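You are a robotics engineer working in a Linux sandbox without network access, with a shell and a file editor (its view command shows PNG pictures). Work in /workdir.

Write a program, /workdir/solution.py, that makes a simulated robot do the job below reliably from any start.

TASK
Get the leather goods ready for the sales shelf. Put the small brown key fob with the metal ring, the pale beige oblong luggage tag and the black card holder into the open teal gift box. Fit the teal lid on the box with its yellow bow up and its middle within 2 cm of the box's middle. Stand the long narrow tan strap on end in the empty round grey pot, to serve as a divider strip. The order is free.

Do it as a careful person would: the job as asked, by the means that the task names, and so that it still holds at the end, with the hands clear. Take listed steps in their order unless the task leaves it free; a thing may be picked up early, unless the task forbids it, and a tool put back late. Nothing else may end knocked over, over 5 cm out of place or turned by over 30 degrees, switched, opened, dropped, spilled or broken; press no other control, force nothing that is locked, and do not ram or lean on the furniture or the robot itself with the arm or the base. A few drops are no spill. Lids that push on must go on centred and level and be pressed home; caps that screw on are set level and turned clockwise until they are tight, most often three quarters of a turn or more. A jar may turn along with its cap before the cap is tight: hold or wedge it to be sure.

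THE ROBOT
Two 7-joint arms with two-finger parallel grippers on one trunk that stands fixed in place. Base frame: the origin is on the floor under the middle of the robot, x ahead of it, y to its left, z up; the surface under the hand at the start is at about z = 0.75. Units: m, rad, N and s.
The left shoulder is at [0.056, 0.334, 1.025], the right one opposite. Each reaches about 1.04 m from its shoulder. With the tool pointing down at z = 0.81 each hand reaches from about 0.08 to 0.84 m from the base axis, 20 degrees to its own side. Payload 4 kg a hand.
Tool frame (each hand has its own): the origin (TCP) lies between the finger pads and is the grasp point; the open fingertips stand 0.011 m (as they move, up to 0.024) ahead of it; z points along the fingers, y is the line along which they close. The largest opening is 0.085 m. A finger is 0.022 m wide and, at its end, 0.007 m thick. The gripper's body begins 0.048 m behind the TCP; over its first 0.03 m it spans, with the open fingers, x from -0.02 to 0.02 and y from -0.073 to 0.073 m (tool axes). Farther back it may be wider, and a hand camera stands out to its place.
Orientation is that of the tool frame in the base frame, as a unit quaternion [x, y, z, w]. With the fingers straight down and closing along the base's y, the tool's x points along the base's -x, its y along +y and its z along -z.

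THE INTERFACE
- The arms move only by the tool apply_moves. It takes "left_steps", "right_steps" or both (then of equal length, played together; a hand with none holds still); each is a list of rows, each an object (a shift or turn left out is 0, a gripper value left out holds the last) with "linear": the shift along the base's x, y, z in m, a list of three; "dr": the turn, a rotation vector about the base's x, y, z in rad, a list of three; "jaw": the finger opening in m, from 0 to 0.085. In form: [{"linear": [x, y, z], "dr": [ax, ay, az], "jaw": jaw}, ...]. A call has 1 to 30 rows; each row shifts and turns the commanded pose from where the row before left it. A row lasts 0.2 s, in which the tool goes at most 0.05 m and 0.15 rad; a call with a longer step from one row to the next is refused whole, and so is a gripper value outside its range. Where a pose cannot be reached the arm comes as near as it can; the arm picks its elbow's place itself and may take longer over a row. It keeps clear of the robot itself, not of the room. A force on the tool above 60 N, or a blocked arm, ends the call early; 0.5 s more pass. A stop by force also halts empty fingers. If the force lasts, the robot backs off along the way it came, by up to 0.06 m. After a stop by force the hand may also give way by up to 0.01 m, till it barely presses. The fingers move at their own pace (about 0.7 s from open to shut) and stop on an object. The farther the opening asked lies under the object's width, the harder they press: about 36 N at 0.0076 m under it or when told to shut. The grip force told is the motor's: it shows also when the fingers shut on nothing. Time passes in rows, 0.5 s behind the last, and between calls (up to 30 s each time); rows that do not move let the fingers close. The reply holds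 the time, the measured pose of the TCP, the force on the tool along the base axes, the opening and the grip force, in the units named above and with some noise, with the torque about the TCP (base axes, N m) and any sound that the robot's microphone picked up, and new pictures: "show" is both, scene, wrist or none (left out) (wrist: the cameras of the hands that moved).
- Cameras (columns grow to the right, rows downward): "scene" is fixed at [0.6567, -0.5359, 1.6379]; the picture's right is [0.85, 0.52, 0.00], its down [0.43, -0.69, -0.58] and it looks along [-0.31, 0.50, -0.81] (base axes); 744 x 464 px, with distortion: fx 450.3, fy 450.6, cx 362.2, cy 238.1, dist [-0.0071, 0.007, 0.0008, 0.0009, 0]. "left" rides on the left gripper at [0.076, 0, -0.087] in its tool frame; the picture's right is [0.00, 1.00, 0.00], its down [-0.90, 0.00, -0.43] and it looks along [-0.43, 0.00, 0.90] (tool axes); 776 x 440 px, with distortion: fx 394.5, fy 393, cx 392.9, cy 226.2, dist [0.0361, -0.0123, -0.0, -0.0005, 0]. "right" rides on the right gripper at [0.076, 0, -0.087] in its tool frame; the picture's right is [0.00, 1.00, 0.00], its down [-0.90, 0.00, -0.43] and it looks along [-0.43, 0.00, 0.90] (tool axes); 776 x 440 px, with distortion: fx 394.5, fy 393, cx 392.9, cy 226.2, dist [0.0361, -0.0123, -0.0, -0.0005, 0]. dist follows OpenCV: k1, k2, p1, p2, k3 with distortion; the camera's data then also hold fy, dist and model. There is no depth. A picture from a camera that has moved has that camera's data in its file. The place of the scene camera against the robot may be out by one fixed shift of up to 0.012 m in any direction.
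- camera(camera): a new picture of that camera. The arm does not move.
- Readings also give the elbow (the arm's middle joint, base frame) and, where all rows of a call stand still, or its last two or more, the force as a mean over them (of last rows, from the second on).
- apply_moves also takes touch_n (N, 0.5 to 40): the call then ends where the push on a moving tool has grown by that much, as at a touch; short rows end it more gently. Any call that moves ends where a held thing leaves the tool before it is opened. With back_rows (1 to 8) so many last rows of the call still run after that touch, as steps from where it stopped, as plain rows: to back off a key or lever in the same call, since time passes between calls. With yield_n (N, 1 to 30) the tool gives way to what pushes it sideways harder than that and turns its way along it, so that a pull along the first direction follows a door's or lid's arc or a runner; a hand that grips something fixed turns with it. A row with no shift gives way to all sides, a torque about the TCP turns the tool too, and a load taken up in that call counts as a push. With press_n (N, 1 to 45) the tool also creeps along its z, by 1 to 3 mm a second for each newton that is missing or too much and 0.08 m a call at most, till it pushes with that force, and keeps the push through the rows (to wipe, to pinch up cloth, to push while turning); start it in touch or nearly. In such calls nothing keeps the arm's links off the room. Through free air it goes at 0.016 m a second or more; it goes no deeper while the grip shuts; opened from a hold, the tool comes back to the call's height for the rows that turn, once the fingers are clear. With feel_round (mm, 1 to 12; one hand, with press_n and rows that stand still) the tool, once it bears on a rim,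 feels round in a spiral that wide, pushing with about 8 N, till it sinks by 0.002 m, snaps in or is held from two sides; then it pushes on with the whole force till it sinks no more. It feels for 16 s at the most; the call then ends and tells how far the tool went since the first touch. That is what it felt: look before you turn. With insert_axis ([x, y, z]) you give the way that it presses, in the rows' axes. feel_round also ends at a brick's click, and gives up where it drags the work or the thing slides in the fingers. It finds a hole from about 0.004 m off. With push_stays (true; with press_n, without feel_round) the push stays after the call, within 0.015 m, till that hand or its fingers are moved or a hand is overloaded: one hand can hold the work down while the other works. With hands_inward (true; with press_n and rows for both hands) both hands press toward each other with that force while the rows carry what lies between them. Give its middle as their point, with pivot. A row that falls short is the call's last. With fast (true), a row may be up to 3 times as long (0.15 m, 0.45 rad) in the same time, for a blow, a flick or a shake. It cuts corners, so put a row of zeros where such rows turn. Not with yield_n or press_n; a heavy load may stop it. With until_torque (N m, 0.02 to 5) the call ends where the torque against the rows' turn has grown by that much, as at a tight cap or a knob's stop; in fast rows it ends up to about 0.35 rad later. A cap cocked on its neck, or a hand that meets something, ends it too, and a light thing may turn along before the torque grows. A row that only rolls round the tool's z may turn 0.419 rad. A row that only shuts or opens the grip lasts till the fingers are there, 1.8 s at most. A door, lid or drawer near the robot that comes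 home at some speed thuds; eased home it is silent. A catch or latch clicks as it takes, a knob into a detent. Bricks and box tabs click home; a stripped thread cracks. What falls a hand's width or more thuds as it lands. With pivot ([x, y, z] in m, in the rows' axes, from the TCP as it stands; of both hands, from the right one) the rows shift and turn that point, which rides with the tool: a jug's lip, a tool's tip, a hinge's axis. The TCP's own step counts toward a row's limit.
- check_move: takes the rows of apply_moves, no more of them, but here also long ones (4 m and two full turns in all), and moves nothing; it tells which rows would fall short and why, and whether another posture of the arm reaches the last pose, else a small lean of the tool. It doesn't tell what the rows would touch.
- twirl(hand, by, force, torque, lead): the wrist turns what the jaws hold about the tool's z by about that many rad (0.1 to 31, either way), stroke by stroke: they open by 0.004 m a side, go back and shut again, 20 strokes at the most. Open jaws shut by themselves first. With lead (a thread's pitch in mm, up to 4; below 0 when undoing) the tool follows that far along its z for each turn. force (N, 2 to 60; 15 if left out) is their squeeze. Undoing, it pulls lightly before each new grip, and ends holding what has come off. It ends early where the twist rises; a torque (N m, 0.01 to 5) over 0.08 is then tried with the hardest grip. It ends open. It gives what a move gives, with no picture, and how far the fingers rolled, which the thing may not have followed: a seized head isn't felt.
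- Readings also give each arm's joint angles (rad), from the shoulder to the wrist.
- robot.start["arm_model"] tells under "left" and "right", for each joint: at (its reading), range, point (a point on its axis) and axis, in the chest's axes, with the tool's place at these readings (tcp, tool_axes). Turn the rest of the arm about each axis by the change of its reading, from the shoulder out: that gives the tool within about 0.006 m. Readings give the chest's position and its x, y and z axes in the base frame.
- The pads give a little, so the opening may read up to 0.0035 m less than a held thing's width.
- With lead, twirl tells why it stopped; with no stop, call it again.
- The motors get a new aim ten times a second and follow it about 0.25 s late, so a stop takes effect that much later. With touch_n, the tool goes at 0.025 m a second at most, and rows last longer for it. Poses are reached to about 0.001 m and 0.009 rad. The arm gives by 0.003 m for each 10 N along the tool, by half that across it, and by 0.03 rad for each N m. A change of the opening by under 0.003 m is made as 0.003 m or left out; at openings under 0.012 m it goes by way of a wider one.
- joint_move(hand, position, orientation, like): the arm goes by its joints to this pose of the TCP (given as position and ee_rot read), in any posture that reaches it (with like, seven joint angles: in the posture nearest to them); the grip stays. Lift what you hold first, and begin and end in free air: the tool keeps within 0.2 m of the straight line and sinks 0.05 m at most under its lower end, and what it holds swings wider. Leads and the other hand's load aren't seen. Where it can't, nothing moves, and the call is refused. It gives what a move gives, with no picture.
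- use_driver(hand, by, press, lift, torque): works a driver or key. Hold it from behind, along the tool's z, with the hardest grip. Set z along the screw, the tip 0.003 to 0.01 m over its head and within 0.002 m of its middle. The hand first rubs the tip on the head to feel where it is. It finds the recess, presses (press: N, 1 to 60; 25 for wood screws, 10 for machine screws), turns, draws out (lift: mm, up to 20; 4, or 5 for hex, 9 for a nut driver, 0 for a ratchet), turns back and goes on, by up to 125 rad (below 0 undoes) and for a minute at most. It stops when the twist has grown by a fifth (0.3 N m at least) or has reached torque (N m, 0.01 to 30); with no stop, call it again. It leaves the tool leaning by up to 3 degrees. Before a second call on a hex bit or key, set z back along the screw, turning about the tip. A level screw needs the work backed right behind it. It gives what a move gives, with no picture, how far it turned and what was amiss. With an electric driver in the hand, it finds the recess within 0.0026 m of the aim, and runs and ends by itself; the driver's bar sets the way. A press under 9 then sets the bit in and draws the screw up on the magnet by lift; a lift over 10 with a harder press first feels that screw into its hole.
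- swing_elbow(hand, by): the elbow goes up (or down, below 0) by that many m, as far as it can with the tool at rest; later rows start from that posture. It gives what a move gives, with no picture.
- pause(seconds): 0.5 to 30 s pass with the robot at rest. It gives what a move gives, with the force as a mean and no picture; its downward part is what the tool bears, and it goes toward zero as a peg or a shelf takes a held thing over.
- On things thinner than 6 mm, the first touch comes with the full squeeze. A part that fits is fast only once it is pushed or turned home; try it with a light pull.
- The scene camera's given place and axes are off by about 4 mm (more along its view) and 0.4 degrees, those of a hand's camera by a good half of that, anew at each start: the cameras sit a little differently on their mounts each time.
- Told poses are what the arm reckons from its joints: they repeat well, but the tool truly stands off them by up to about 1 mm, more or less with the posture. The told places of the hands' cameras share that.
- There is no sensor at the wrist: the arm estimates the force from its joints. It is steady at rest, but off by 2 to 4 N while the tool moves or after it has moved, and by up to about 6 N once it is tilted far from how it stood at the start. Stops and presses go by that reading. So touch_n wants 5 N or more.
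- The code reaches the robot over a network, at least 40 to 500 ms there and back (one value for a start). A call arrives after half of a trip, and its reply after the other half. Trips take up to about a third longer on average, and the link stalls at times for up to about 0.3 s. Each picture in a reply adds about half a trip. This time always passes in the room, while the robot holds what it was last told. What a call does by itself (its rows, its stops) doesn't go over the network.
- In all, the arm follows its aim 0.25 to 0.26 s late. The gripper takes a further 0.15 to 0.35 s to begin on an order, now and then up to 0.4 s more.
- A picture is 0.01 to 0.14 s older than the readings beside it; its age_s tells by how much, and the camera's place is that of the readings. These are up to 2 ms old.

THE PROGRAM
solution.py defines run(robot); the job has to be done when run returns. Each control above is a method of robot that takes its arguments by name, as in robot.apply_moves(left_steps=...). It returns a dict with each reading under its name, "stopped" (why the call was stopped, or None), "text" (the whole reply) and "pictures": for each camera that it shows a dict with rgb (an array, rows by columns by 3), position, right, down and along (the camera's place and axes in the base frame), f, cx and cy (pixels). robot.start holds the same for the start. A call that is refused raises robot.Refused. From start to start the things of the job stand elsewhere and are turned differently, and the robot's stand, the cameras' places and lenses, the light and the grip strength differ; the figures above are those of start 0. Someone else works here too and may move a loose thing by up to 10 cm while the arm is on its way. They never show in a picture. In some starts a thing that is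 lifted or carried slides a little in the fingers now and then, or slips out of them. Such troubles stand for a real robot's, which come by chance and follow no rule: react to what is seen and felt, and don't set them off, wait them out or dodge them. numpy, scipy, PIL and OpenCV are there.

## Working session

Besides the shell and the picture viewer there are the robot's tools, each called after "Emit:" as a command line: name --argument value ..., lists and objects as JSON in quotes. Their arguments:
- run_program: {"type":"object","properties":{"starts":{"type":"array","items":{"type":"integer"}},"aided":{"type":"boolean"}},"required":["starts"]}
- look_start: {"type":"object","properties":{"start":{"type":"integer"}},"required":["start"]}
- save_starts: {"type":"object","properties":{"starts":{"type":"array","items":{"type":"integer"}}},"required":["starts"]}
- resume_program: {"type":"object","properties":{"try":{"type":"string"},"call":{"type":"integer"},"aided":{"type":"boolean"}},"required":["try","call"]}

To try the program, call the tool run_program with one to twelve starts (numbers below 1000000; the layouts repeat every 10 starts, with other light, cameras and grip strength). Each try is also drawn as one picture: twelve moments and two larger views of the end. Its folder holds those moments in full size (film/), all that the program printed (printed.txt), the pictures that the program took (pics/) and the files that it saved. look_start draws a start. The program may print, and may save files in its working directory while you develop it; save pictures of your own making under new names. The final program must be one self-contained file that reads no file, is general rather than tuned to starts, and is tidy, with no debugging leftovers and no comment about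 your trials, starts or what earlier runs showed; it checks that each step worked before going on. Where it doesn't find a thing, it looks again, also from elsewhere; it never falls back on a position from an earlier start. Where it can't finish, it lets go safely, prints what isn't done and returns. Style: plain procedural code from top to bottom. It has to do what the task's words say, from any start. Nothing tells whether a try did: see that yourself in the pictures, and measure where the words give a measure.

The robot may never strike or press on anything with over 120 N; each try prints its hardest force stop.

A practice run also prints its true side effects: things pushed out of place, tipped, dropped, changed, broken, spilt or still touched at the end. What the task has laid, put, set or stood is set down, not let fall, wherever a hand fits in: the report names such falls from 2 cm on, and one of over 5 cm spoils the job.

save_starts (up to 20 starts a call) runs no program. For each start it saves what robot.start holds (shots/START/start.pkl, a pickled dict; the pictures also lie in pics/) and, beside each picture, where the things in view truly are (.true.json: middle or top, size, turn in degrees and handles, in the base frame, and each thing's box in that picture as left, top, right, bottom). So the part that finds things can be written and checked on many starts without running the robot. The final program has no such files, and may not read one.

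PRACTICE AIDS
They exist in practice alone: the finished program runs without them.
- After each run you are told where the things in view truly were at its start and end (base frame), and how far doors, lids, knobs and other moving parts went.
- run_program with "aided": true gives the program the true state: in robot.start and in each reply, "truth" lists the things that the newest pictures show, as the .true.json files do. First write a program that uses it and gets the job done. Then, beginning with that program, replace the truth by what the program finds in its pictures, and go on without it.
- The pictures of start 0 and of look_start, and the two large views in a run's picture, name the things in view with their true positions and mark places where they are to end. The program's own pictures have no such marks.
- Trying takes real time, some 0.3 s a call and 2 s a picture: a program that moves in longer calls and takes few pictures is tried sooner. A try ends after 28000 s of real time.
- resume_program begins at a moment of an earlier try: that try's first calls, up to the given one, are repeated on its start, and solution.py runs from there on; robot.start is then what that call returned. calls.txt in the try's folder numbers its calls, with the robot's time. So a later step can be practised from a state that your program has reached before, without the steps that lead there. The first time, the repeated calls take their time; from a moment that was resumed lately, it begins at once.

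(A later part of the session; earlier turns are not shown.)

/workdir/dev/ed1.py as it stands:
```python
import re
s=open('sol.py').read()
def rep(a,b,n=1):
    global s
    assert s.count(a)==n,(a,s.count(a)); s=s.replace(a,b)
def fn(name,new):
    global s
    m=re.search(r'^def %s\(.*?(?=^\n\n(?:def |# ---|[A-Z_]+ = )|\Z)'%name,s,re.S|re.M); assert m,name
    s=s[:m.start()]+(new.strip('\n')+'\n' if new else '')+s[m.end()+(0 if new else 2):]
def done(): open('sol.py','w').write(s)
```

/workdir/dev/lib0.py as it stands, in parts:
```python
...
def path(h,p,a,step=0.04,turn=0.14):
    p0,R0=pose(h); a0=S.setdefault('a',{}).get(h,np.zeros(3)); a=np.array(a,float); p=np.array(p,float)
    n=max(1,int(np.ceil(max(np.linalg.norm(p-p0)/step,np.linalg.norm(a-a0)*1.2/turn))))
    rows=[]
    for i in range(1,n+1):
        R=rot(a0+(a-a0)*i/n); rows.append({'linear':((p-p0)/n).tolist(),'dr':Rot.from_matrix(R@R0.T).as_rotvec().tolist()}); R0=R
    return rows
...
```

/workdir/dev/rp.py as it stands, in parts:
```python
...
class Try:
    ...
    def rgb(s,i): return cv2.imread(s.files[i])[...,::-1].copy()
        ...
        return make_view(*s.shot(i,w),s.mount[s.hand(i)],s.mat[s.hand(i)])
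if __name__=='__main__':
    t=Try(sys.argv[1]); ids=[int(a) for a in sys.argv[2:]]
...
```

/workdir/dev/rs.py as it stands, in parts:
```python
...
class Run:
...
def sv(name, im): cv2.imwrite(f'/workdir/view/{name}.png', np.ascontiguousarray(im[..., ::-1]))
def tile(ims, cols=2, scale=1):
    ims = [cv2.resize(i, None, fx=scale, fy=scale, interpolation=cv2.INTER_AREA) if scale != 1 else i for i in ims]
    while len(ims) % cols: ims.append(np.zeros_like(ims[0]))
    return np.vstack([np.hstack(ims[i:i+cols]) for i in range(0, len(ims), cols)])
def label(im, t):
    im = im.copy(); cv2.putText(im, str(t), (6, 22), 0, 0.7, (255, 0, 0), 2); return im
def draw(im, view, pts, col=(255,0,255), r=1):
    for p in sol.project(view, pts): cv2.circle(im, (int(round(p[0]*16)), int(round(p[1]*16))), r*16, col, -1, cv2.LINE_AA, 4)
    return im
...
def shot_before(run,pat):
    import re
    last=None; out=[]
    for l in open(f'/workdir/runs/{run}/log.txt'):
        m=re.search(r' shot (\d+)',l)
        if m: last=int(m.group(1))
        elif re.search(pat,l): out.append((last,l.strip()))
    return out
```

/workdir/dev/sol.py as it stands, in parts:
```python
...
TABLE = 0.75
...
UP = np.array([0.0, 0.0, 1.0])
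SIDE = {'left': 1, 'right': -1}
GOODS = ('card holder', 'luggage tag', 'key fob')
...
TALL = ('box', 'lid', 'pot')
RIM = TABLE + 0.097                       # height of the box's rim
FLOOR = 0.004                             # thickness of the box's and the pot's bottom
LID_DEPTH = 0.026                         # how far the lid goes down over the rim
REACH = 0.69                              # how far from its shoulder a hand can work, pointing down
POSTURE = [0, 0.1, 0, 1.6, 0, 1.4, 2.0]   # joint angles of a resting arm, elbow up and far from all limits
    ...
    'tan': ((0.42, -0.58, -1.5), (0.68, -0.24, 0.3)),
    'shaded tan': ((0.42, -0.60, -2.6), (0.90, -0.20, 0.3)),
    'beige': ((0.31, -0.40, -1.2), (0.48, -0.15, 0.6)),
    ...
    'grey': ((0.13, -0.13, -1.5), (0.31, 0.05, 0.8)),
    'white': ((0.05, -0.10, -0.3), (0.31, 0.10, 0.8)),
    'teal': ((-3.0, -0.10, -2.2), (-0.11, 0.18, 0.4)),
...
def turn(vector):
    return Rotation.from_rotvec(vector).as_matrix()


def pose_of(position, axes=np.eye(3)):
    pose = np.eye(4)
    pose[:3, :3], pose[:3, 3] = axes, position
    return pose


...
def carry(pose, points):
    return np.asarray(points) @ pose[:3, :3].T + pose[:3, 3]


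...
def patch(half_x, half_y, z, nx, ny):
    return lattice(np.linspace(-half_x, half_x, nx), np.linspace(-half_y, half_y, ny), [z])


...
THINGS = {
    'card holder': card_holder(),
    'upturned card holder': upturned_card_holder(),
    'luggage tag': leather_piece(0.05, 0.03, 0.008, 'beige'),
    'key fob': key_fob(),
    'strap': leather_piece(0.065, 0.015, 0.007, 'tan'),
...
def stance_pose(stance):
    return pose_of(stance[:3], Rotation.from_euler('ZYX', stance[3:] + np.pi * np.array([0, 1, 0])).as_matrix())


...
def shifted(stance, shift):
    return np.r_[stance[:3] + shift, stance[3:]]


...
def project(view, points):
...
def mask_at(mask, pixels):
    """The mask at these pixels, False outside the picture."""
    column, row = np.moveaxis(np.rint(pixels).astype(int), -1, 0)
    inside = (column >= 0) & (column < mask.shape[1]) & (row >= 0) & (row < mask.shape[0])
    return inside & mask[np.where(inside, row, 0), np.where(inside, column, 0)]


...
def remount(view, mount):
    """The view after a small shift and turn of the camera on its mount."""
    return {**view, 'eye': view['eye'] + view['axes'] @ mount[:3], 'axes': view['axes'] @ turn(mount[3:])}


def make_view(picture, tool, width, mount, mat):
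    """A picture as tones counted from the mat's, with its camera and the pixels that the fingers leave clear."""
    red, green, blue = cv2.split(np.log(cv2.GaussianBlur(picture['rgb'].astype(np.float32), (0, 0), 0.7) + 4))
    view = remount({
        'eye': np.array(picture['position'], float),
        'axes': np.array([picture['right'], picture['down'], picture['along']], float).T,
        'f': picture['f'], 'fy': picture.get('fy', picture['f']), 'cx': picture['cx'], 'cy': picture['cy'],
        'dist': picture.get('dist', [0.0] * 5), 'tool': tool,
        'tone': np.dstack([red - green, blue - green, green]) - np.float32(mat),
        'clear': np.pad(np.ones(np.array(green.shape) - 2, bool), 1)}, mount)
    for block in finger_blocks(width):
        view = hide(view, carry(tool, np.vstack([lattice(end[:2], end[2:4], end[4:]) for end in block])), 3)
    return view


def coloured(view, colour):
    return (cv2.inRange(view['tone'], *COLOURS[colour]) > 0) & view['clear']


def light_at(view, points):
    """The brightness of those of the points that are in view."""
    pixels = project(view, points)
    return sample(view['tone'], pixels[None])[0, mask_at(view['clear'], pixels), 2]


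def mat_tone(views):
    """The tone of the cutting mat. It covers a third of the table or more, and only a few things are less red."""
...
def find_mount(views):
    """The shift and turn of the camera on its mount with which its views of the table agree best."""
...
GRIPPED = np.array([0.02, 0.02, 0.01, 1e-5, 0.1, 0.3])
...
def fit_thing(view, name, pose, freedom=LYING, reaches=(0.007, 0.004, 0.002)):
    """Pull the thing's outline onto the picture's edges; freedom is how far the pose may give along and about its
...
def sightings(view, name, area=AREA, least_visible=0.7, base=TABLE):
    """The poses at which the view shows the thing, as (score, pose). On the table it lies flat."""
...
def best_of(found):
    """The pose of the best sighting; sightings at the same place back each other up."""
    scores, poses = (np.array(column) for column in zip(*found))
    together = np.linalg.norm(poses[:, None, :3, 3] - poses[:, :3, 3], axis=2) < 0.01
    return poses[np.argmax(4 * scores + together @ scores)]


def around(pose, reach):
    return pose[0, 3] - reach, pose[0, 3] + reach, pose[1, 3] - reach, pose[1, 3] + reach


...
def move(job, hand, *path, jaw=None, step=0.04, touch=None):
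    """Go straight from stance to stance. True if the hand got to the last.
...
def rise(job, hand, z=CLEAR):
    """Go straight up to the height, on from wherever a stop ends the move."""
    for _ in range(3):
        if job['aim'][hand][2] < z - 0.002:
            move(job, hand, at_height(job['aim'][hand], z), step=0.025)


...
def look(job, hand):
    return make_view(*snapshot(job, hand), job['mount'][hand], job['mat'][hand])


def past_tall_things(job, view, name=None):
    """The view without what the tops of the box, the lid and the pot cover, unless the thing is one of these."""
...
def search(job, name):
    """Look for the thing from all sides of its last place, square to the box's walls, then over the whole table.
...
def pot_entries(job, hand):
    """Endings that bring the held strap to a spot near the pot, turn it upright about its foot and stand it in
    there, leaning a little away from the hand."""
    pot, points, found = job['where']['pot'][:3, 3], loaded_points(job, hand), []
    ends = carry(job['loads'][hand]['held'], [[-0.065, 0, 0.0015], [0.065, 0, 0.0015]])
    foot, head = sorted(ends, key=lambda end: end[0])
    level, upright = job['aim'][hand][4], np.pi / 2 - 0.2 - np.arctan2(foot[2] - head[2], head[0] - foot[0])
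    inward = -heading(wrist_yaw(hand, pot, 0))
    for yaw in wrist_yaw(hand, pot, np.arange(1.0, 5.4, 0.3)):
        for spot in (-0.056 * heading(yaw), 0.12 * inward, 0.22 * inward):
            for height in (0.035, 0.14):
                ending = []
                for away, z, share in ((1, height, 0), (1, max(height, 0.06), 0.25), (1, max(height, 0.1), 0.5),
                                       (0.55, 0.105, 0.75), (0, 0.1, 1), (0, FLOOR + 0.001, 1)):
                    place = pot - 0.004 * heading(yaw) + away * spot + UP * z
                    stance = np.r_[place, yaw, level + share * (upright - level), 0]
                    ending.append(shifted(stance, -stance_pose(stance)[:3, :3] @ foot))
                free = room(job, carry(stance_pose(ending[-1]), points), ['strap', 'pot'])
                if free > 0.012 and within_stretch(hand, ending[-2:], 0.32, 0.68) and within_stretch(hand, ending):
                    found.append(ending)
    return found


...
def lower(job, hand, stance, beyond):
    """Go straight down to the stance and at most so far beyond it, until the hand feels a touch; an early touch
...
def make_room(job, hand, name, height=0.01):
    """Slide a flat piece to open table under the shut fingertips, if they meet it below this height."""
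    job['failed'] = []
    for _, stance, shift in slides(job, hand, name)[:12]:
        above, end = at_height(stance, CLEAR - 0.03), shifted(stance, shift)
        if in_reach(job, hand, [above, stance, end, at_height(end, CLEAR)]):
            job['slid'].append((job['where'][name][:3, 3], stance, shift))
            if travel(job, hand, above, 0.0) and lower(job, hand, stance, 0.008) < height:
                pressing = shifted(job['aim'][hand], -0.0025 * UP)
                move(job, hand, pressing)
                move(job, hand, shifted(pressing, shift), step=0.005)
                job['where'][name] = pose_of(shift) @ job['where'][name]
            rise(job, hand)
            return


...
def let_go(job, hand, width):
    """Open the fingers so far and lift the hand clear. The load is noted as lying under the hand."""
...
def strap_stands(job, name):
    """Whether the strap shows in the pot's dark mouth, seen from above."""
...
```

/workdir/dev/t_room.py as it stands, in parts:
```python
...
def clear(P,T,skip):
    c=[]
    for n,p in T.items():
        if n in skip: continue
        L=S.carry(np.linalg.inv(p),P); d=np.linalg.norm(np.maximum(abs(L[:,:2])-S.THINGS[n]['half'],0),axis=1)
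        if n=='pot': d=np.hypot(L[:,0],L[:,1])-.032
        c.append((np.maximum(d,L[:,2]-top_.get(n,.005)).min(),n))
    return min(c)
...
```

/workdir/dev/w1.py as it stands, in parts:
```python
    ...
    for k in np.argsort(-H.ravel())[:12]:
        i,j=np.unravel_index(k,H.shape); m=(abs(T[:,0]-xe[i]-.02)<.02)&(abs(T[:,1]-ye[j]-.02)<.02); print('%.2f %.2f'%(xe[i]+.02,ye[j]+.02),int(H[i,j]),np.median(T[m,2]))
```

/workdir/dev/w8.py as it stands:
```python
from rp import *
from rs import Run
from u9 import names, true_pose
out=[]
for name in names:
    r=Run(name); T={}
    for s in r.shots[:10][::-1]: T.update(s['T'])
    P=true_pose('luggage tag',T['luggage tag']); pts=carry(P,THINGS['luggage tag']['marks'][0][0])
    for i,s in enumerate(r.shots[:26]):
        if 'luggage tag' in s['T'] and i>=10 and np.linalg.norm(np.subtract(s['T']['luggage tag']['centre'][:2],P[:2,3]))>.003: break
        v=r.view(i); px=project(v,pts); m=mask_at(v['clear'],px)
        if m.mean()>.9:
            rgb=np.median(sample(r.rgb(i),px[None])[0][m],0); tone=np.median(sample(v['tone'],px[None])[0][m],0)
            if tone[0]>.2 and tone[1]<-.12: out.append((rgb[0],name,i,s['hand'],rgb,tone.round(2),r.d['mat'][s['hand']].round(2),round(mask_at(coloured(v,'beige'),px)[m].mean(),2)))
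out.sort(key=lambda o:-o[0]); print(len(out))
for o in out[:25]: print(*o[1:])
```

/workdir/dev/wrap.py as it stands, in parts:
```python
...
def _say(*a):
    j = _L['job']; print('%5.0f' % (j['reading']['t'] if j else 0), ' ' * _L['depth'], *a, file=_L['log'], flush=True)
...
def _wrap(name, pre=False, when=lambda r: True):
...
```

```bash
cd /workdir/dev && cat > e_e.py <<'EOF'
exec(open('ed1.py').read())
rep('''def make_view(picture, tool, width, mount, mat):
    """A picture as tones counted from the mat's, with its camera and the pixels that the fingers leave clear."""
    red, green, blue = cv2.split(np.log(cv2.GaussianBlur(picture['rgb'].astype(np.float32), (0, 0), 0.7) + 4))
    view = remount({''','''def tones_of(rgb, mat):
    """The picture as (log R/G, log B/G, log G), counted from the mat's. Where red is clipped, it is judged by blue."""
    red, green, blue = cv2.split(np.log(cv2.GaussianBlur(rgb.astype(np.float32), (0, 0), 0.7) + 4))
    tone = np.dstack([red - green, blue - green, green]) - np.float32(mat)
    clipped = red > np.log(254)
    tone[clipped, 0] = np.maximum(tone[clipped, 0], np.minimum(0.5, 0.19 - 0.7 * tone[clipped, 1]))
    return tone


def make_view(picture, tool, width, mount, mat):
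    """A picture's tones, with its camera and the pixels that the fingers leave clear."""
    tone = tones_of(picture['rgb'], mat)
    view = remount({''')
rep('''        'dist': picture.get('dist', [0.0] * 5), 'tool': tool,
        'tone': np.dstack([red - green, blue - green, green]) - np.float32(mat),
        'clear': np.pad(np.ones(np.array(green.shape) - 2, bool), 1)}, mount)''','''        'dist': picture.get('dist', [0.0] * 5), 'tool': tool, 'tone': tone,
        'clear': np.pad(np.ones(np.array(tone.shape[:2]) - 2, bool), 1)}, mount)''')
rep("'white': ((0.05, -0.10, -0.3), (0.31, 0.10, 0.8)),","'white': ((0.05, -0.10, -0.3), (0.31, 0.16, 0.8)),")
done()
EOF
python e_e.py; python w8.py | head -6
cat > w9.py <<'EOF'
# stress test of the sightings under other casts
from rp import *
from rs import Run
import re, pickle
from multiprocessing import Pool
from u9 import true_pose
names=[f'031_start{s}' for s in range(140,150)]
TR={'base':None,'warmbright':(0.05,-0.2,5.33,0,0),'cyanbright':(-0.48,0.07,5.36,0,0),'warmdark':(0.05,-0.2,4.55,0,2),'cyandark':(-0.48,0.1,4.55,0,2),'blurry':(-.18,-.04,5.1,1.0,3)}
def one(a):
    name,tr=a; r=Run(name); rng=np.random.default_rng(0); base=r.d['mat']
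    def pic(i):
        sh=r.shots[i]; p=dict(sh['pic']); im=r.rgb(i).astype(np.float32)
        if TR[tr]:
            mr,mb,mg,bl,no=TR[tr]; m=base[sh['hand']]
            im=im*np.exp(np.array([mr-m[0],0,mb-m[1]])+mg-m[2])
            if bl: im=cv2.GaussianBlur(im,(0,0),bl)
            im=im+rng.normal(0,no,im.shape)
        p['rgb']=np.clip(im,0,255).round().astype(np.uint8); return p,sh['tool'],sh['w']
    mat={};mount={}
    for h in SIDE:
        vs=[make_view(*pic(i),np.zeros(6),np.zeros(3)) for i in range(10) if r.shots[i]['hand']==h]; mat[h]=mat_tone(vs); mount[h]=find_mount(vs)
    view=lambda i: make_view(*pic(i),mount[r.shots[i]['hand']],mat[r.shots[i]['hand']])
    out={'mount':max(abs(mount[h]-r.d['mount'][h]).max() for h in SIDE),'mat':mat,'S':{}, 'M':[]}
    job={'where':{}}; V=[view(i) for i in range(6)]
    for n in (*TALL,*GOODS,'strap'):
        f=[s for v in V for s in sightings(past_tall_things(job,v,n),n)]
        if f: job['where'][n]=best_of(f)
    out['where']=job['where']
    log=open(f'/workdir/runs/{name}/log.txt').read().split('\n'); last=None
    for l in log:
        m=re.search(r' shot (\d+)',l)
        if m: last=int(m.group(1))
        m=re.search(r' sight (card holder|luggage tag|key fob|strap|lid) \(\S+ P\((\S+) (\S+) (\S+)\|',l)
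        if m:
            n=m.group(1); p=np.array([float(m.group(k)) for k in (2,3,4)]); v=view(last); j={'where':r.shots[last]['where']}
            f=sightings(past_tall_things(j,v,n),n,around(pose_of(p),.16),0.7,TABLE if p[2]<.76 else RIM-LID_DEPTH/2)
            out['S'][last,n]=(max(s for s,_ in f),np.linalg.norm(best_of(f)[:3,3]-p)) if f else (0,9)
        m=re.search(r'= lies_in_box\s+(.*?) -> (\w+)',l)
        if m:
            n=m.group(1); v=view(last); box=r.shots[last]['where']['box']
            if 'card' in n: x=np.mean(light_at(v,carry(box,patch(.058,.058,FLOOR,40,40)))<-1.15)/.15
            else: x=mask_at(coloured(v,THINGS[n]['colour']),project(v,carry(box,patch(.057,.057,RIM-TABLE,50,50)))).mean()/(14*np.prod(THINGS[n]['half']))
            out['M'].append((n,m.group(2),x)); f=sightings(v,'box',around(box,.16)); out['S'][last,'box']=(max(s for s,_ in f),np.linalg.norm(best_of(f)[:3,3]-box[:3,3])) if f else (0,9)
        if re.search(r'= strap_stands.*True',l):
            v=view(last); mo=patch(.03,.03,.085,31,31); mo=carry(r.shots[last]['where']['pot'],mo[np.hypot(*mo[:,:2].T)<.029])
            out['M'].append(('stand','True',mask_at(coloured(v,'shaded tan'),project(v,mo)).mean()/.02)); out['M'].append(('dark','True',np.mean(light_at(v,mo)<-1.3)/.15))
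        if re.search(r'< set_in_pot',l):
            v=view(last); out['M'].append(('potfloor','True',np.mean(light_at(v,carry(r.shots[last]['where']['pot'],patch(.018,.018,FLOOR,12,12)))<-1.6)/.5))
    return (name,tr),out
if __name__=='__main__':
    cv2.setNumThreads(1)
    with Pool(2) as p: D=dict(p.map(one,[(n,t) for n in names for t in TR]))
    pickle.dump(D,open('w9.pkl','wb'))
    for t in TR:
        print('==',t,'mount',max(D[n,t]['mount'] for n in names).round(4),D[names[0],t]['mat'])
        for n in names:
            b,o=D[n,'base'],D[n,t]
            for k in b['where']:
                if k not in o['where'] or np.linalg.norm(o['where'][k][:3,3]-b['where'][k][:3,3])>.006: print('  survey',n,k,k in o['where'] and o['where'][k][:3,3])
            for k,(s,e) in o['S'].items():
                if e>.002 and (t=='base' or b['S'][k][1]<.002): print('  look',n,k,round(s,2),round(e,4))
        for key in sorted({(m[0],m[1]) for n in names for m in D[n,t]['M']}):
            x=[m[2] for n in names for m in D[n,t]['M'] if m[:2]==key]; print('  ',key,'%.2f %.2f'%(min(x),max(x)),end=';')
        print()
EOF
time python w9.py
```

```text
360
017_start107 14 right [255. 209. 144.] [ 0.4 -0.3 -0. ] [-0.15 -0.07  5.36] 1.0
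017_start107 1 right [254.  223.  154.5] [ 0.39 -0.29  0.06] [-0.15 -0.07  5.36] 0.91
031_start146 3 right [254.  199.5 138.5] [ 0.38 -0.27  0.17] [-0.14 -0.09  5.15] 1.0
031_start148 1 right [254.  217.5 155. ] [ 0.4  -0.3   0.05] [-0.19 -0.03  5.35] 1.0
031_start148 3 right [254. 212. 152.] [ 0.39 -0.29  0.03] [-0.19 -0.03  5.35] 1.0
== base mount 0.0 {'left': array([-0.228 , -0.0039,  5.1152], dtype=float32), 'right': array([-0.1996, -0.0252,  5.1611], dtype=float32)}
  look 031_start141 (18, 'lid') 0.67 0.0087
   ('card holder', 'False') 0.15 0.15;   ('card holder', 'True') 1.59 2.69;   ('dark', 'True') 4.62 6.14;   ('key fob', 'True') 4.05 4.50;   ('luggage tag', 'True') 11.26 11.96;   ('potfloor', 'True') 1.66 2.00;   ('stand', 'True') 2.33 18.95;   ('upturned card holder', 'True') 3.72 3.72;
== warmbright mount 0.0005 {'left': array([ 0.0402, -0.1969,  5.3068], dtype=float32), 'right': array([ 0.0395, -0.1958,  5.2989], dtype=float32)}
  look 031_start142 (12, 'box') 0.82 0.002
   ('card holder', 'False') 0.09 0.09;   ('card holder', 'True') 1.58 2.65;   ('dark', 'True') 4.44 5.93;   ('key fob', 'True') 4.05 4.50;   ('luggage tag', 'True') 10.95 11.79;   ('potfloor', 'True') 1.61 2.00;   ('stand', 'True') 2.56 18.35;   ('upturned card holder', 'True') 3.67 3.67;
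== cyanbright mount 0.0006 {'left': array([-0.4754,  0.0648,  5.3468], dtype=float32), 'right': array([-0.4753,  0.0647,  5.3402], dtype=float32)}
  look 031_start141 (26, 'key fob') 0.71 0.113
   ('card holder', 'False') 0.15 0.15;   ('card holder', 'True') 1.60 2.69;   ('dark', 'True') 4.60 6.07;   ('key fob', 'True') 4.05 4.59;   ('luggage tag', 'True') 11.26 11.98;   ('potfloor', 'True') 1.66 2.00;   ('stand', 'True') 2.26 19.70;   ('upturned card holder', 'True') 3.71 3.71;
== warmdark mount 0.0003 {'left': array([ 0.0429, -0.1914,  4.5663], dtype=float32), 'right': array([ 0.0438, -0.1918,  4.5668], dtype=float32)}
   ('card holder', 'False') 0.12 0.12;   ('card holder', 'True') 1.51 2.50;   ('dark', 'True') 4.22 5.93;   ('key fob', 'True') 3.51 4.19;   ('luggage tag', 'True') 11.14 11.71;   ('potfloor', 'True') 1.45 2.00;   ('stand', 'True') 2.03 11.28;   ('upturned card holder', 'True') 3.69 3.69;
== cyandark mount 0.0003 {'left': array([-0.4568,  0.0956,  4.5707], dtype=float32), 'right': array([-0.4565,  0.0953,  4.5704], dtype=float32)}
   ('card holder', 'False') 0.12 0.12;   ('card holder', 'True') 1.52 2.54;   ('dark', 'True') 4.28 5.99;   ('key fob', 'True') 3.65 4.19;   ('luggage tag', 'True') 11.14 11.77;   ('potfloor', 'True') 1.45 2.00;   ('stand', 'True') 2.71 15.86;   ('upturned card holder', 'True') 3.70 3.70;
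== blurry mount 0.0005 {'left': array([-0.178 , -0.0395,  5.1021], dtype=float32), 'right': array([-0.1763, -0.0396,  5.1045], dtype=float32)}
  look 031_start141 (26, 'key fob') 0.81 0.0024
   ('card holder', 'False') 0.15 0.15;   ('card holder', 'True') 1.58 2.67;   ('dark', 'True') 4.48 6.11;   ('key fob', 'True') 3.69 4.14;   ('luggage tag', 'True') 11.28 11.81;   ('potfloor', 'True') 1.64 2.00;   ('stand', 'True') 2.11 15.19;   ('upturned card holder', 'True') 3.78 3.78;
real	4m35.064s
user	8m25.421s
sys	0m4.067s
```

```bash
cd /workdir/dev && cat > w10.py <<'EOF'
from rp import *
from rs import Run, shot_before
from u9 import names
import re
F=np.array([0.02,0.002,0.01,1e-5,0.3,0.05])
ims=[]
for name in names:
    if name[:3] not in('019','022','031'): continue
    r=Run(name)
    for i,l in shot_before(name,r'< set_in_pot')[-1:]:
        s=r.shots[i]
        if not s['load']: continue
        v=r.view(i); held=s['load']['held']; P=v['tool']@held
        pose,q,vis=fit_thing(v,'strap',P,F,(0.014,0.009,0.005,0.003))
        ch=np.linalg.inv(P)@pose; pot=s['where']['pot'][:3,3]; away=v['tool'][:3,2]*[1,1,0]; away/=np.linalg.norm(away)
        def ends(p):
            e=carry(p,[[-.065,0,.0015],[.065,0,.0015]]); e=e[np.argsort(e[:,2])]; return np.r_[(e-pot)@away,e[0,2]-pot[2]]*1000
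        T=[x['T']['strap'] for x in r.shots[i:] if 'strap' in x['T']]
        f=lambda t:'%.0f z%.3f t%d'%((np.array(t['centre'])-pot)@away*1000,t['centre'][2],t['tilt'])
        print(name,i,'plan',ends(P).round(0),'fit',ends(pose).round(0),'q %.2f vis %.2f'%(q,vis),'| true',f(T[0]),'->',f(T[-1]))
        im=r.rgb(i); draw(im,v,carry(P,THINGS['strap']['edge'][::3,:3]),(255,0,255)); draw(im,v,carry(pose,THINGS['strap']['edge'][::3,:3]),(0,255,0)); ims.append(label(im[180:,290:500],name[-3:]))
sv('s',tile(ims[:24],8,0.92))
EOF
python w10.py
```

```text
019_start120 144 plan [ 4. 31.  4.] fit [10. 24.  8.] q 0.49 vis 0.66 | true 21 z0.819 t81 -> 21 z0.819 t82
019_start122 154 plan [ 4. 30.  5.] fit [ 3. 26.  9.] q 0.48 vis 0.65 | true 18 z0.821 t79 -> 20 z0.818 t78
019_start125 143 plan [ 3. 30.  5.] fit [ 2. 26.  5.] q 0.40 vis 0.68 | true 16 z0.818 t79 -> 18 z0.817 t77
019_start127 121 plan [ 3. 29.  5.] fit [11. 26.  5.] q 0.06 vis 0.67 | true 20 z0.819 t82 -> 19 z0.818 t83
022_start130 34 plan [ 4. 30.  4.] fit [ 4. 26.  8.] q 0.49 vis 0.66 | true 18 z0.819 t78 -> 19 z0.818 t77
022_start131 35 plan [ 4. 29.  5.] fit [ 4. 26.  9.] q 0.49 vis 0.67 | true 17 z0.821 t78 -> 19 z0.818 t79
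022_start132 29 plan [ 4. 30.  6.] fit [ 3. 25.  6.] q 0.19 vis 0.76 | true 17 z0.818 t78 -> 18 z0.817 t77
022_start133 32 plan [ 4. 30.  5.] fit [ 4. 27.  4.] q 0.37 vis 0.65 | true 17 z0.818 t78 -> 19 z0.817 t76
022_start134 38 plan [ 4. 30.  7.] fit [19. 23.  5.] q 0.48 vis 0.66 | true 23 z0.819 t87 -> 23 z0.819 t88
022_start135 44 plan [ 4. 29.  5.] fit [ 1. 22.  8.] q 0.36 vis 0.64 | true 17 z0.818 t79 -> 19 z0.817 t74
022_start136 33 plan [ 5. 30.  5.] fit [ 4. 27.  8.] q 0.05 vis 0.66 | true 18 z0.820 t78 -> 19 z0.818 t79
022_start137 29 plan [ 3. 29.  5.] fit [ 3. 25.  6.] q 0.42 vis 0.67 | true 16 z0.818 t78 -> 18 z0.817 t76
022_start138 32 plan [ 4. 30.  5.] fit [ 3. 27.  8.] q 0.48 vis 0.69 | true 16 z0.820 t78 -> 18 z0.818 t78
022_start139 39 plan [ 4. 30.  4.] fit [ 2. 26.  3.] q 0.39 vis 0.67 | true 17 z0.818 t78 -> 19 z0.817 t76
031_start140 37 plan [ 4. 30.  4.] fit [ 8. 24.  7.] q 0.53 vis 0.65 | true 19 z0.819 t81 -> 20 z0.818 t80
031_start141 41 plan [ 3. 30.  4.] fit [ 2. 26.  8.] q 0.42 vis 0.66 | true 17 z0.821 t78 -> 18 z0.817 t74
031_start142 32 plan [ 4. 30.  5.] fit [10. 24.  8.] q 0.46 vis 0.65 | true 20 z0.821 t82 -> 22 z0.819 t82
031_start143 32 plan [ 4. 30.  5.] fit [ 2. 27.  7.] q 0.40 vis 0.67 | true 17 z0.820 t78 -> 20 z0.818 t77
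031_start144 30 plan [ 4. 30.  5.] fit [ 2. 24.  6.] q 0.43 vis 0.66 | true 17 z0.818 t78 -> 19 z0.817 t75
031_start145 34 plan [ 4. 30.  5.] fit [14. 18. 11.] q 0.47 vis 0.64 | true 23 z0.820 t85 -> 22 z0.819 t86
031_start146 29 plan [ 4. 30.  5.] fit [ 4. 27.  8.] q 0.10 vis 0.67 | true 18 z0.821 t79 -> 19 z0.818 t79
031_start147 39 plan [ 4. 30.  4.] fit [-2. 30.  6.] q 0.71 vis 0.47 | true 17 z0.821 t78 -> 19 z0.818 t79
031_start148 43 plan [ 4. 30.  5.] fit [12. 26.  5.] q 0.21 vis 0.67 | true 21 z0.820 t83 -> 21 z0.819 t83
031_start149 40 plan [ 4. 30.  5.] fit [ 4. 26.  5.] q 0.30 vis 0.68 | true 17 z0.819 t79 -> 18 z0.817 t76
```

View /workdir/view/s.png

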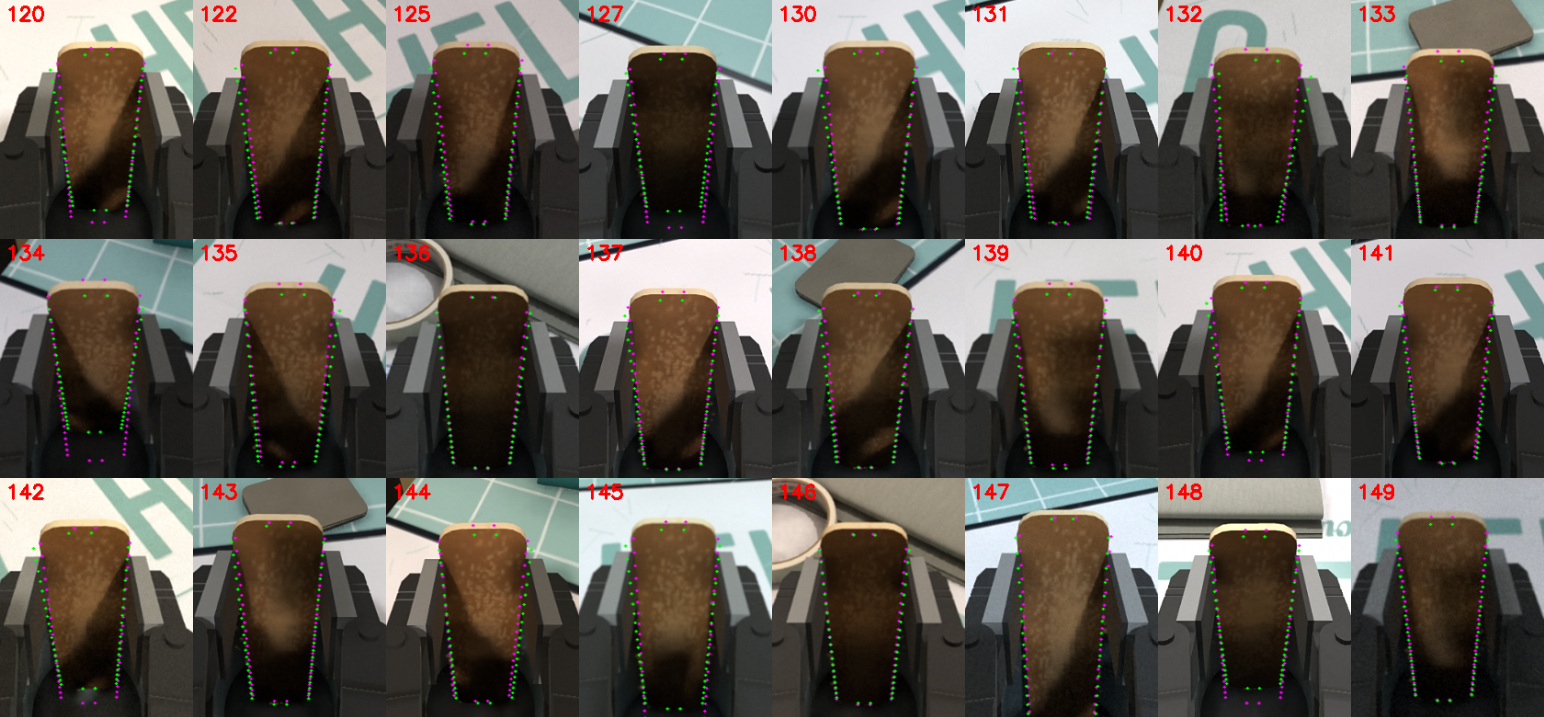

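```bash
cd /workdir/dev && cat > w11.py <<'EOF'
from rp import *
from rs import Run, shot_before
from u9 import names
ims=[]; data=[]
for name in names:
    r=Run(name)
    for i,l in shot_before(name,r'< set_in_pot')[-1:]:
        s=r.shots[i]
        if not s['load'] or name[:3] in ('016',): continue
        T=[x['T']['strap'] for x in r.shots[i:] if 'strap' in x['T']]
        data.append((name,r.view(i),s['load']['held'],np.radians(90-T[0]['tilt'])))
held=[d[2] for d in data if d[0]=='022_start136'][0]
for s in (500,501,502,503,506,507,508):
    t=Try(f'032_start{s}'); data.append((str(s),t.view(len(t.files)-2,0.029),held,np.nan))
for F,reaches in ((np.array([0.02,0.002,0.01,1e-5,0.3,0.05]),(0.014,0.009,0.005,0.003)),(np.array([0.02,0.002,0.01,1e-5,0.3,0.05]),(0.025,0.014,0.007,0.003)),(GRIPPED,(0.025,0.014,0.007,0.003)),(GRIPPED,(0.02,0.01,0.005))):
    print(F,reaches); out=[]
    for name,v,h,true in data:
        pose,q,vis=fit_thing(v,'strap',v['tool']@h,F,reaches); out.append((true,np.arcsin(pose[2,2]),name[-3:]))
    print('  ',' '.join('%s:%.2f/%.2f'%(n,t,f) for t,f,n in out if not abs(t-.2)<.025 or abs(f-.18)>.035))
    print('  ',np.percentile([f for t,f,n in out if abs(t-.2)<.025],(0,10,50,90,100)))
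EOF
python w11.py
```

```text
[0.02  0.002 0.01  0.    0.3   0.05 ] (0.014, 0.009, 0.005, 0.003)
   100:0.03/-0.00 101:0.00/-0.03 102:0.05/0.01 103:0.12/0.10 104:0.12/0.09 105:0.12/0.16 106:0.12/0.09 107:0.12/0.12 108:0.12/0.12 109:0.00/-0.01 112:-0.21/0.17 115:-0.19/0.17 117:0.14/0.10 120:0.16/0.11 127:0.14/0.12 134:0.05/0.03 140:0.16/0.13 142:0.14/0.10 145:0.09/0.03 147:0.21/0.24 148:0.12/0.11 500:nan/0.09 501:nan/0.18 502:nan/0.16 503:nan/0.14 506:nan/0.06 507:nan/0.19 508:nan/0.18
   [0.1641 0.168  0.1729 0.1885 0.2437]
[0.02  0.002 0.01  0.    0.3   0.05 ] (0.025, 0.014, 0.007, 0.003)
   100:0.03/-0.00 101:0.00/-0.03 102:0.05/0.01 103:0.12/0.10 104:0.12/0.09 105:0.12/0.14 106:0.12/0.09 107:0.12/0.12 108:0.12/0.12 109:0.00/-0.01 112:-0.21/0.17 115:-0.19/0.17 117:0.14/0.10 120:0.16/0.11 127:0.14/0.11 134:0.05/0.03 140:0.16/0.13 142:0.14/0.10 145:0.09/0.03 147:0.21/0.24 148:0.12/0.11 500:nan/0.09 501:nan/0.18 502:nan/0.16 503:nan/0.14 506:nan/0.06 507:nan/0.19 508:nan/0.18
   [0.1634 0.1683 0.1736 0.1884 0.2445]
[0.02 0.02 0.01 0.   0.1  0.3 ] (0.025, 0.014, 0.007, 0.003)
   100:0.03/-0.00 101:0.00/-0.03 102:0.05/0.01 103:0.12/0.10 104:0.12/0.09 105:0.12/0.14 106:0.12/0.09 107:0.12/0.12 108:0.12/0.12 109:0.00/-0.01 112:-0.21/0.17 115:-0.19/0.17 117:0.14/0.10 120:0.16/0.11 127:0.14/0.11 134:0.05/0.04 140:0.16/0.13 142:0.14/0.10 145:0.09/0.03 147:0.21/0.24 148:0.12/0.11 500:nan/0.09 501:nan/0.18 502:nan/0.16 503:nan/0.14 506:nan/0.06 507:nan/0.19 508:nan/0.18
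   [0.1635 0.1679 0.1737 0.1884 0.2404]
[0.02 0.02 0.01 0.   0.1  0.3 ] (0.02, 0.01, 0.005)
   100:0.03/-0.00 101:0.00/-0.03 102:0.05/0.01 103:0.12/0.11 104:0.12/0.09 105:0.12/0.18 106:0.12/0.09 107:0.12/0.12 108:0.12/0.11 109:0.00/-0.02 112:-0.21/0.17 115:-0.19/0.16 117:0.14/0.10 120:0.16/0.11 127:0.14/0.11 134:0.05/0.03 140:0.16/0.13 142:0.14/0.10 145:0.09/0.03 147:0.21/0.25 148:0.12/0.11 500:nan/0.09 501:nan/0.19 502:nan/0.16 503:nan/0.14 506:nan/0.05 507:nan/0.19 508:nan/0.18
   [0.1571 0.1646 0.1744 0.185  0.2474]
```

```bash
cd /workdir/dev && cat > w12.py <<'EOF'
from rp import *
from rs import Run, shot_before
from u9 import names
for name in names:
    r=Run(name)
    for i,l in shot_before(name,r'< set_in_pot')[-1:]:
        s=r.shots[i]
        if not s['load']: continue
        pot=s['where']['pot'][:3,3]; away=s['tool'][:3,2]*[1,1,0]; away/=np.linalg.norm(away); side=np.cross(UP,away)
        T=[x['T']['strap'] for x in r.shots[i:] if 'strap' in x['T']]; Q=[x['T']['pot'] for x in r.shots[i-3:] if 'pot' in x['T']]
        f=lambda t:'%.0f %.0f z%.3f t%d'%((np.array(t['centre'])-pot)@away*1000,(np.array(t['centre'])-pot)@side*1000,t['centre'][2],t['tilt'])
        if abs(abs(90-T[0]['tilt'])-12)>3 or T[-1]['centre'][2]<.816: print(name,f(T[0]),'->',f(T[-1]),'| pot',f(Q[0]),'->',f(Q[-1]))
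EOF
python w12.py; python rp.py 032_start506 45 46; ls ../runs/032_start506/film
```

```text
016_start0 15 -0 z0.820 t84 -> 19 -2 z0.818 t79 | pot -0 1 z0.792 t0 -> -0 1 z0.792 t0
016_start1 15 0 z0.823 t83 -> 18 -3 z0.817 t77 | pot 1 1 z0.792 t0 -> 1 1 z0.792 t0
016_start2 14 -0 z0.819 t83 -> 18 -5 z0.817 t77 | pot -0 0 z0.792 t0 -> -0 0 z0.792 t0
016_start4 18 1 z0.819 t87 -> 21 -1 z0.819 t85 | pot 1 0 z0.792 t0 -> 1 0 z0.792 t0
016_start7 14 1 z0.819 t83 -> 18 -2 z0.817 t75 | pot 0 0 z0.792 t0 -> 0 0 z0.792 t0
016_start8 17 -0 z0.822 t85 -> 20 -2 z0.818 t82 | pot 0 0 z0.792 t0 -> 0 0 z0.792 t0
016_start9 15 0 z0.821 t83 -> 20 -2 z0.818 t80 | pot -0 -0 z0.792 t0 -> -0 -0 z0.792 t0
017_start100 20 -1 z0.822 t88 -> -7 -0 z0.810 t121 | pot 0 -0 z0.792 t0 -> 0 -0 z0.792 t0
017_start101 21 -0 z0.821 t90 -> 20 -3 z0.819 t90 | pot 0 -0 z0.792 t0 -> 0 -0 z0.792 t0
017_start102 18 -0 z0.819 t87 -> 20 -3 z0.818 t84 | pot 0 -1 z0.792 t0 -> 0 -1 z0.792 t0
017_start103 15 -0 z0.821 t83 -> 17 -5 z0.818 t79 | pot -1 -0 z0.792 t0 -> -1 -0 z0.792 t0
017_start104 16 -2 z0.819 t83 -> 20 -4 z0.817 t75 | pot 1 -1 z0.792 t0 -> 1 -1 z0.792 t0
017_start105 15 1 z0.819 t83 -> 19 -4 z0.818 t78 | pot 0 0 z0.792 t0 -> 0 0 z0.792 t0
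017_start106 14 1 z0.820 t83 -> 19 -1 z0.818 t78 | pot -0 0 z0.792 t0 -> -0 0 z0.792 t0
017_start107 14 2 z0.822 t83 -> 19 -2 z0.818 t78 | pot 0 1 z0.792 t0 -> 0 1 z0.792 t0
017_start108 16 -1 z0.823 t83 -> 19 -5 z0.818 t80 | pot 0 -1 z0.792 t0 -> 0 -1 z0.792 t0
017_start109 20 2 z0.819 t90 -> 20 -0 z0.819 t90 | pot 0 -1 z0.792 t0 -> 0 -1 z0.792 t0
018_start117 21 1 z0.819 t82 -> 21 -0 z0.819 t82 | pot 0 -0 z0.792 t0 -> 0 -0 z0.792 t0
019_start127 20 0 z0.819 t82 -> 19 -1 z0.818 t83 | pot -1 -1 z0.792 t0 -> -0 0 z0.792 t0
022_start134 23 0 z0.819 t87 -> 23 -2 z0.819 t88 | pot 0 -0 z0.792 t0 -> 2 0 z0.792 t0
031_start142 20 -0 z0.821 t82 -> 22 -1 z0.819 t82 | pot 1 -0 z0.792 t0 -> 1 -0 z0.792 t0
031_start145 23 -0 z0.820 t85 -> 22 -3 z0.819 t86 | pot 0 -1 z0.792 t0 -> 1 -0 z0.792 t0
031_start148 21 -0 z0.820 t83 -> 21 -0 z0.819 t83 | pot -0 -1 z0.792 t0 -> -0 -1 z0.792 t0
45 right [ 0.7326 -0.2347  0.8714  2.1201  1.1075  0.0085]
46 right [ 0.7094 -0.2129  0.9881 -2.4586 -0.0046  0.0015]
00_0s.png
01_30s.png
02_54s.png
03_83s.png
04_111s.png
05_141s.png
06_169s.png
07_219s.png
08_275s.png
09_343s.png
10_413s.png
11_507s.png
```

```bash
cd /workdir/dev && cat > e_f.py <<'EOF'
exec(open('ed1.py').read())
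fn('set_in_pot','''def lean_strap(job, hand, view):
    """If the view shows that the strap has swung in the fingers, turn it about them back to its lean."""
    seen, _, _ = fit_thing(view, 'strap', view['tool'] @ job['loads'][hand]['held'], GRIPPED, (0.02, 0.01, 0.005))
    swing, start = min(0.2, LEAN - 0.025 - np.arcsin(seen[2, 2])), job['aim'][hand]
    if swing > 0.04:
        end = start - [0, 0, 0, 0, swing, 0]
        move(job, hand, shifted(end, 0.02 * (stance_pose(start) - stance_pose(end))[:3, 2]), step=0.001)


def set_in_pot(job, hand, stance):
    """Lower the upright strap to the stance; let go if it got there and the pot's dark inside shows round its foot."""
    if lower(job, hand, stance, 0) < 0.008:
        view = look(job, hand)
        if np.mean(light_at(view, carry(job['where']['pot'], patch(0.018, 0.018, FLOOR, 12, 12))) < -1.6) > 0.5:
            lean_strap(job, hand, view)
            let_go(job, hand, 0.05)
    rise(job, hand, TABLE + 0.26)
''')
rep("np.pi / 2 - 0.2 - np.arctan2","np.pi / 2 - LEAN - np.arctan2")
rep("""REACH = 0.69 ""","""LEAN = 0.2                                # how far the strap leans towards the pot's rim when it is let go
PATIENCE = 900                            # seconds after which the work on one thing is given up
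REACH = 0.69 """)
rep('''    job['failed'] = []
    for _ in range(24):
        if not all(thing in job['where'] or search(job, thing) for thing in (target, name)):
''','''    job['failed'], deadline = [], job['reading']['t'] + PATIENCE
    while job['reading']['t'] < deadline:
        if not all(thing in job['where'] or search(job, thing) for thing in (target, name)):
''')
done()
EOF
python e_f.py; cat > strap_only.py <<'EOF'


# ---- strap-only test with a swing put into the assumed grip
_close_on2 = close_on
def close_on(job, hand, name, stance):
    r = _close_on2(job, hand, name, stance)
    if r:
        d = [0.1, 0.15, 0.2, 0.25][int(abs(job['where']['pot'][1, 3]) * 1000) % 4]
        T = pose_of([0, 0, 0.02]) @ pose_of([0, 0, 0], turn([0, -d, 0])) @ pose_of([0, 0, -0.02])
        job['loads'][hand]['true_held'] = job['loads'][hand]['held']
        job['loads'][hand]['held'] = T @ job['loads'][hand]['held']; _say('SWING', d)
    return r
_wrap('lean_strap', True)
_achieve2 = achieve
def achieve(job, name, *a):
    if name != 'strap': return True
    r = _achieve2(job, name, *a); return r
EOF
python - <<'EOF'
import sys; sys.path.insert(0,'/workdir/dev')
from rs import *
r=Run('022_start136'); s=r.shots[33]; held=s['load']['held']; print(held)
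for d in (0,.1,-.1):
    T = pose_of([0, 0, 0.02]) @ pose_of([0, 0, 0], turn([0, -d, 0])) @ pose_of([0, 0, -0.02])
    print(d,np.arcsin((s['tool']@T@held)[2,2]))
EOF
```

```text
[[ 0.9655 -0.0008 -0.2602 -0.0399]
 [-0.0022 -1.     -0.0049  0.    ]
 [-0.2602  0.0053 -0.9655  0.0374]
 [ 0.      0.      0.      1.    ]]
0 0.19921392989265832
0.1 0.2992124856157948
-0.1 0.0992154818497773
```

```bash
cd /workdir && cat dev/sol.py dev/wrap.py dev/strap_only.py > solution.py && python -c "import ast;ast.parse(open('solution.py').read())"
```

```text
(no output)
```

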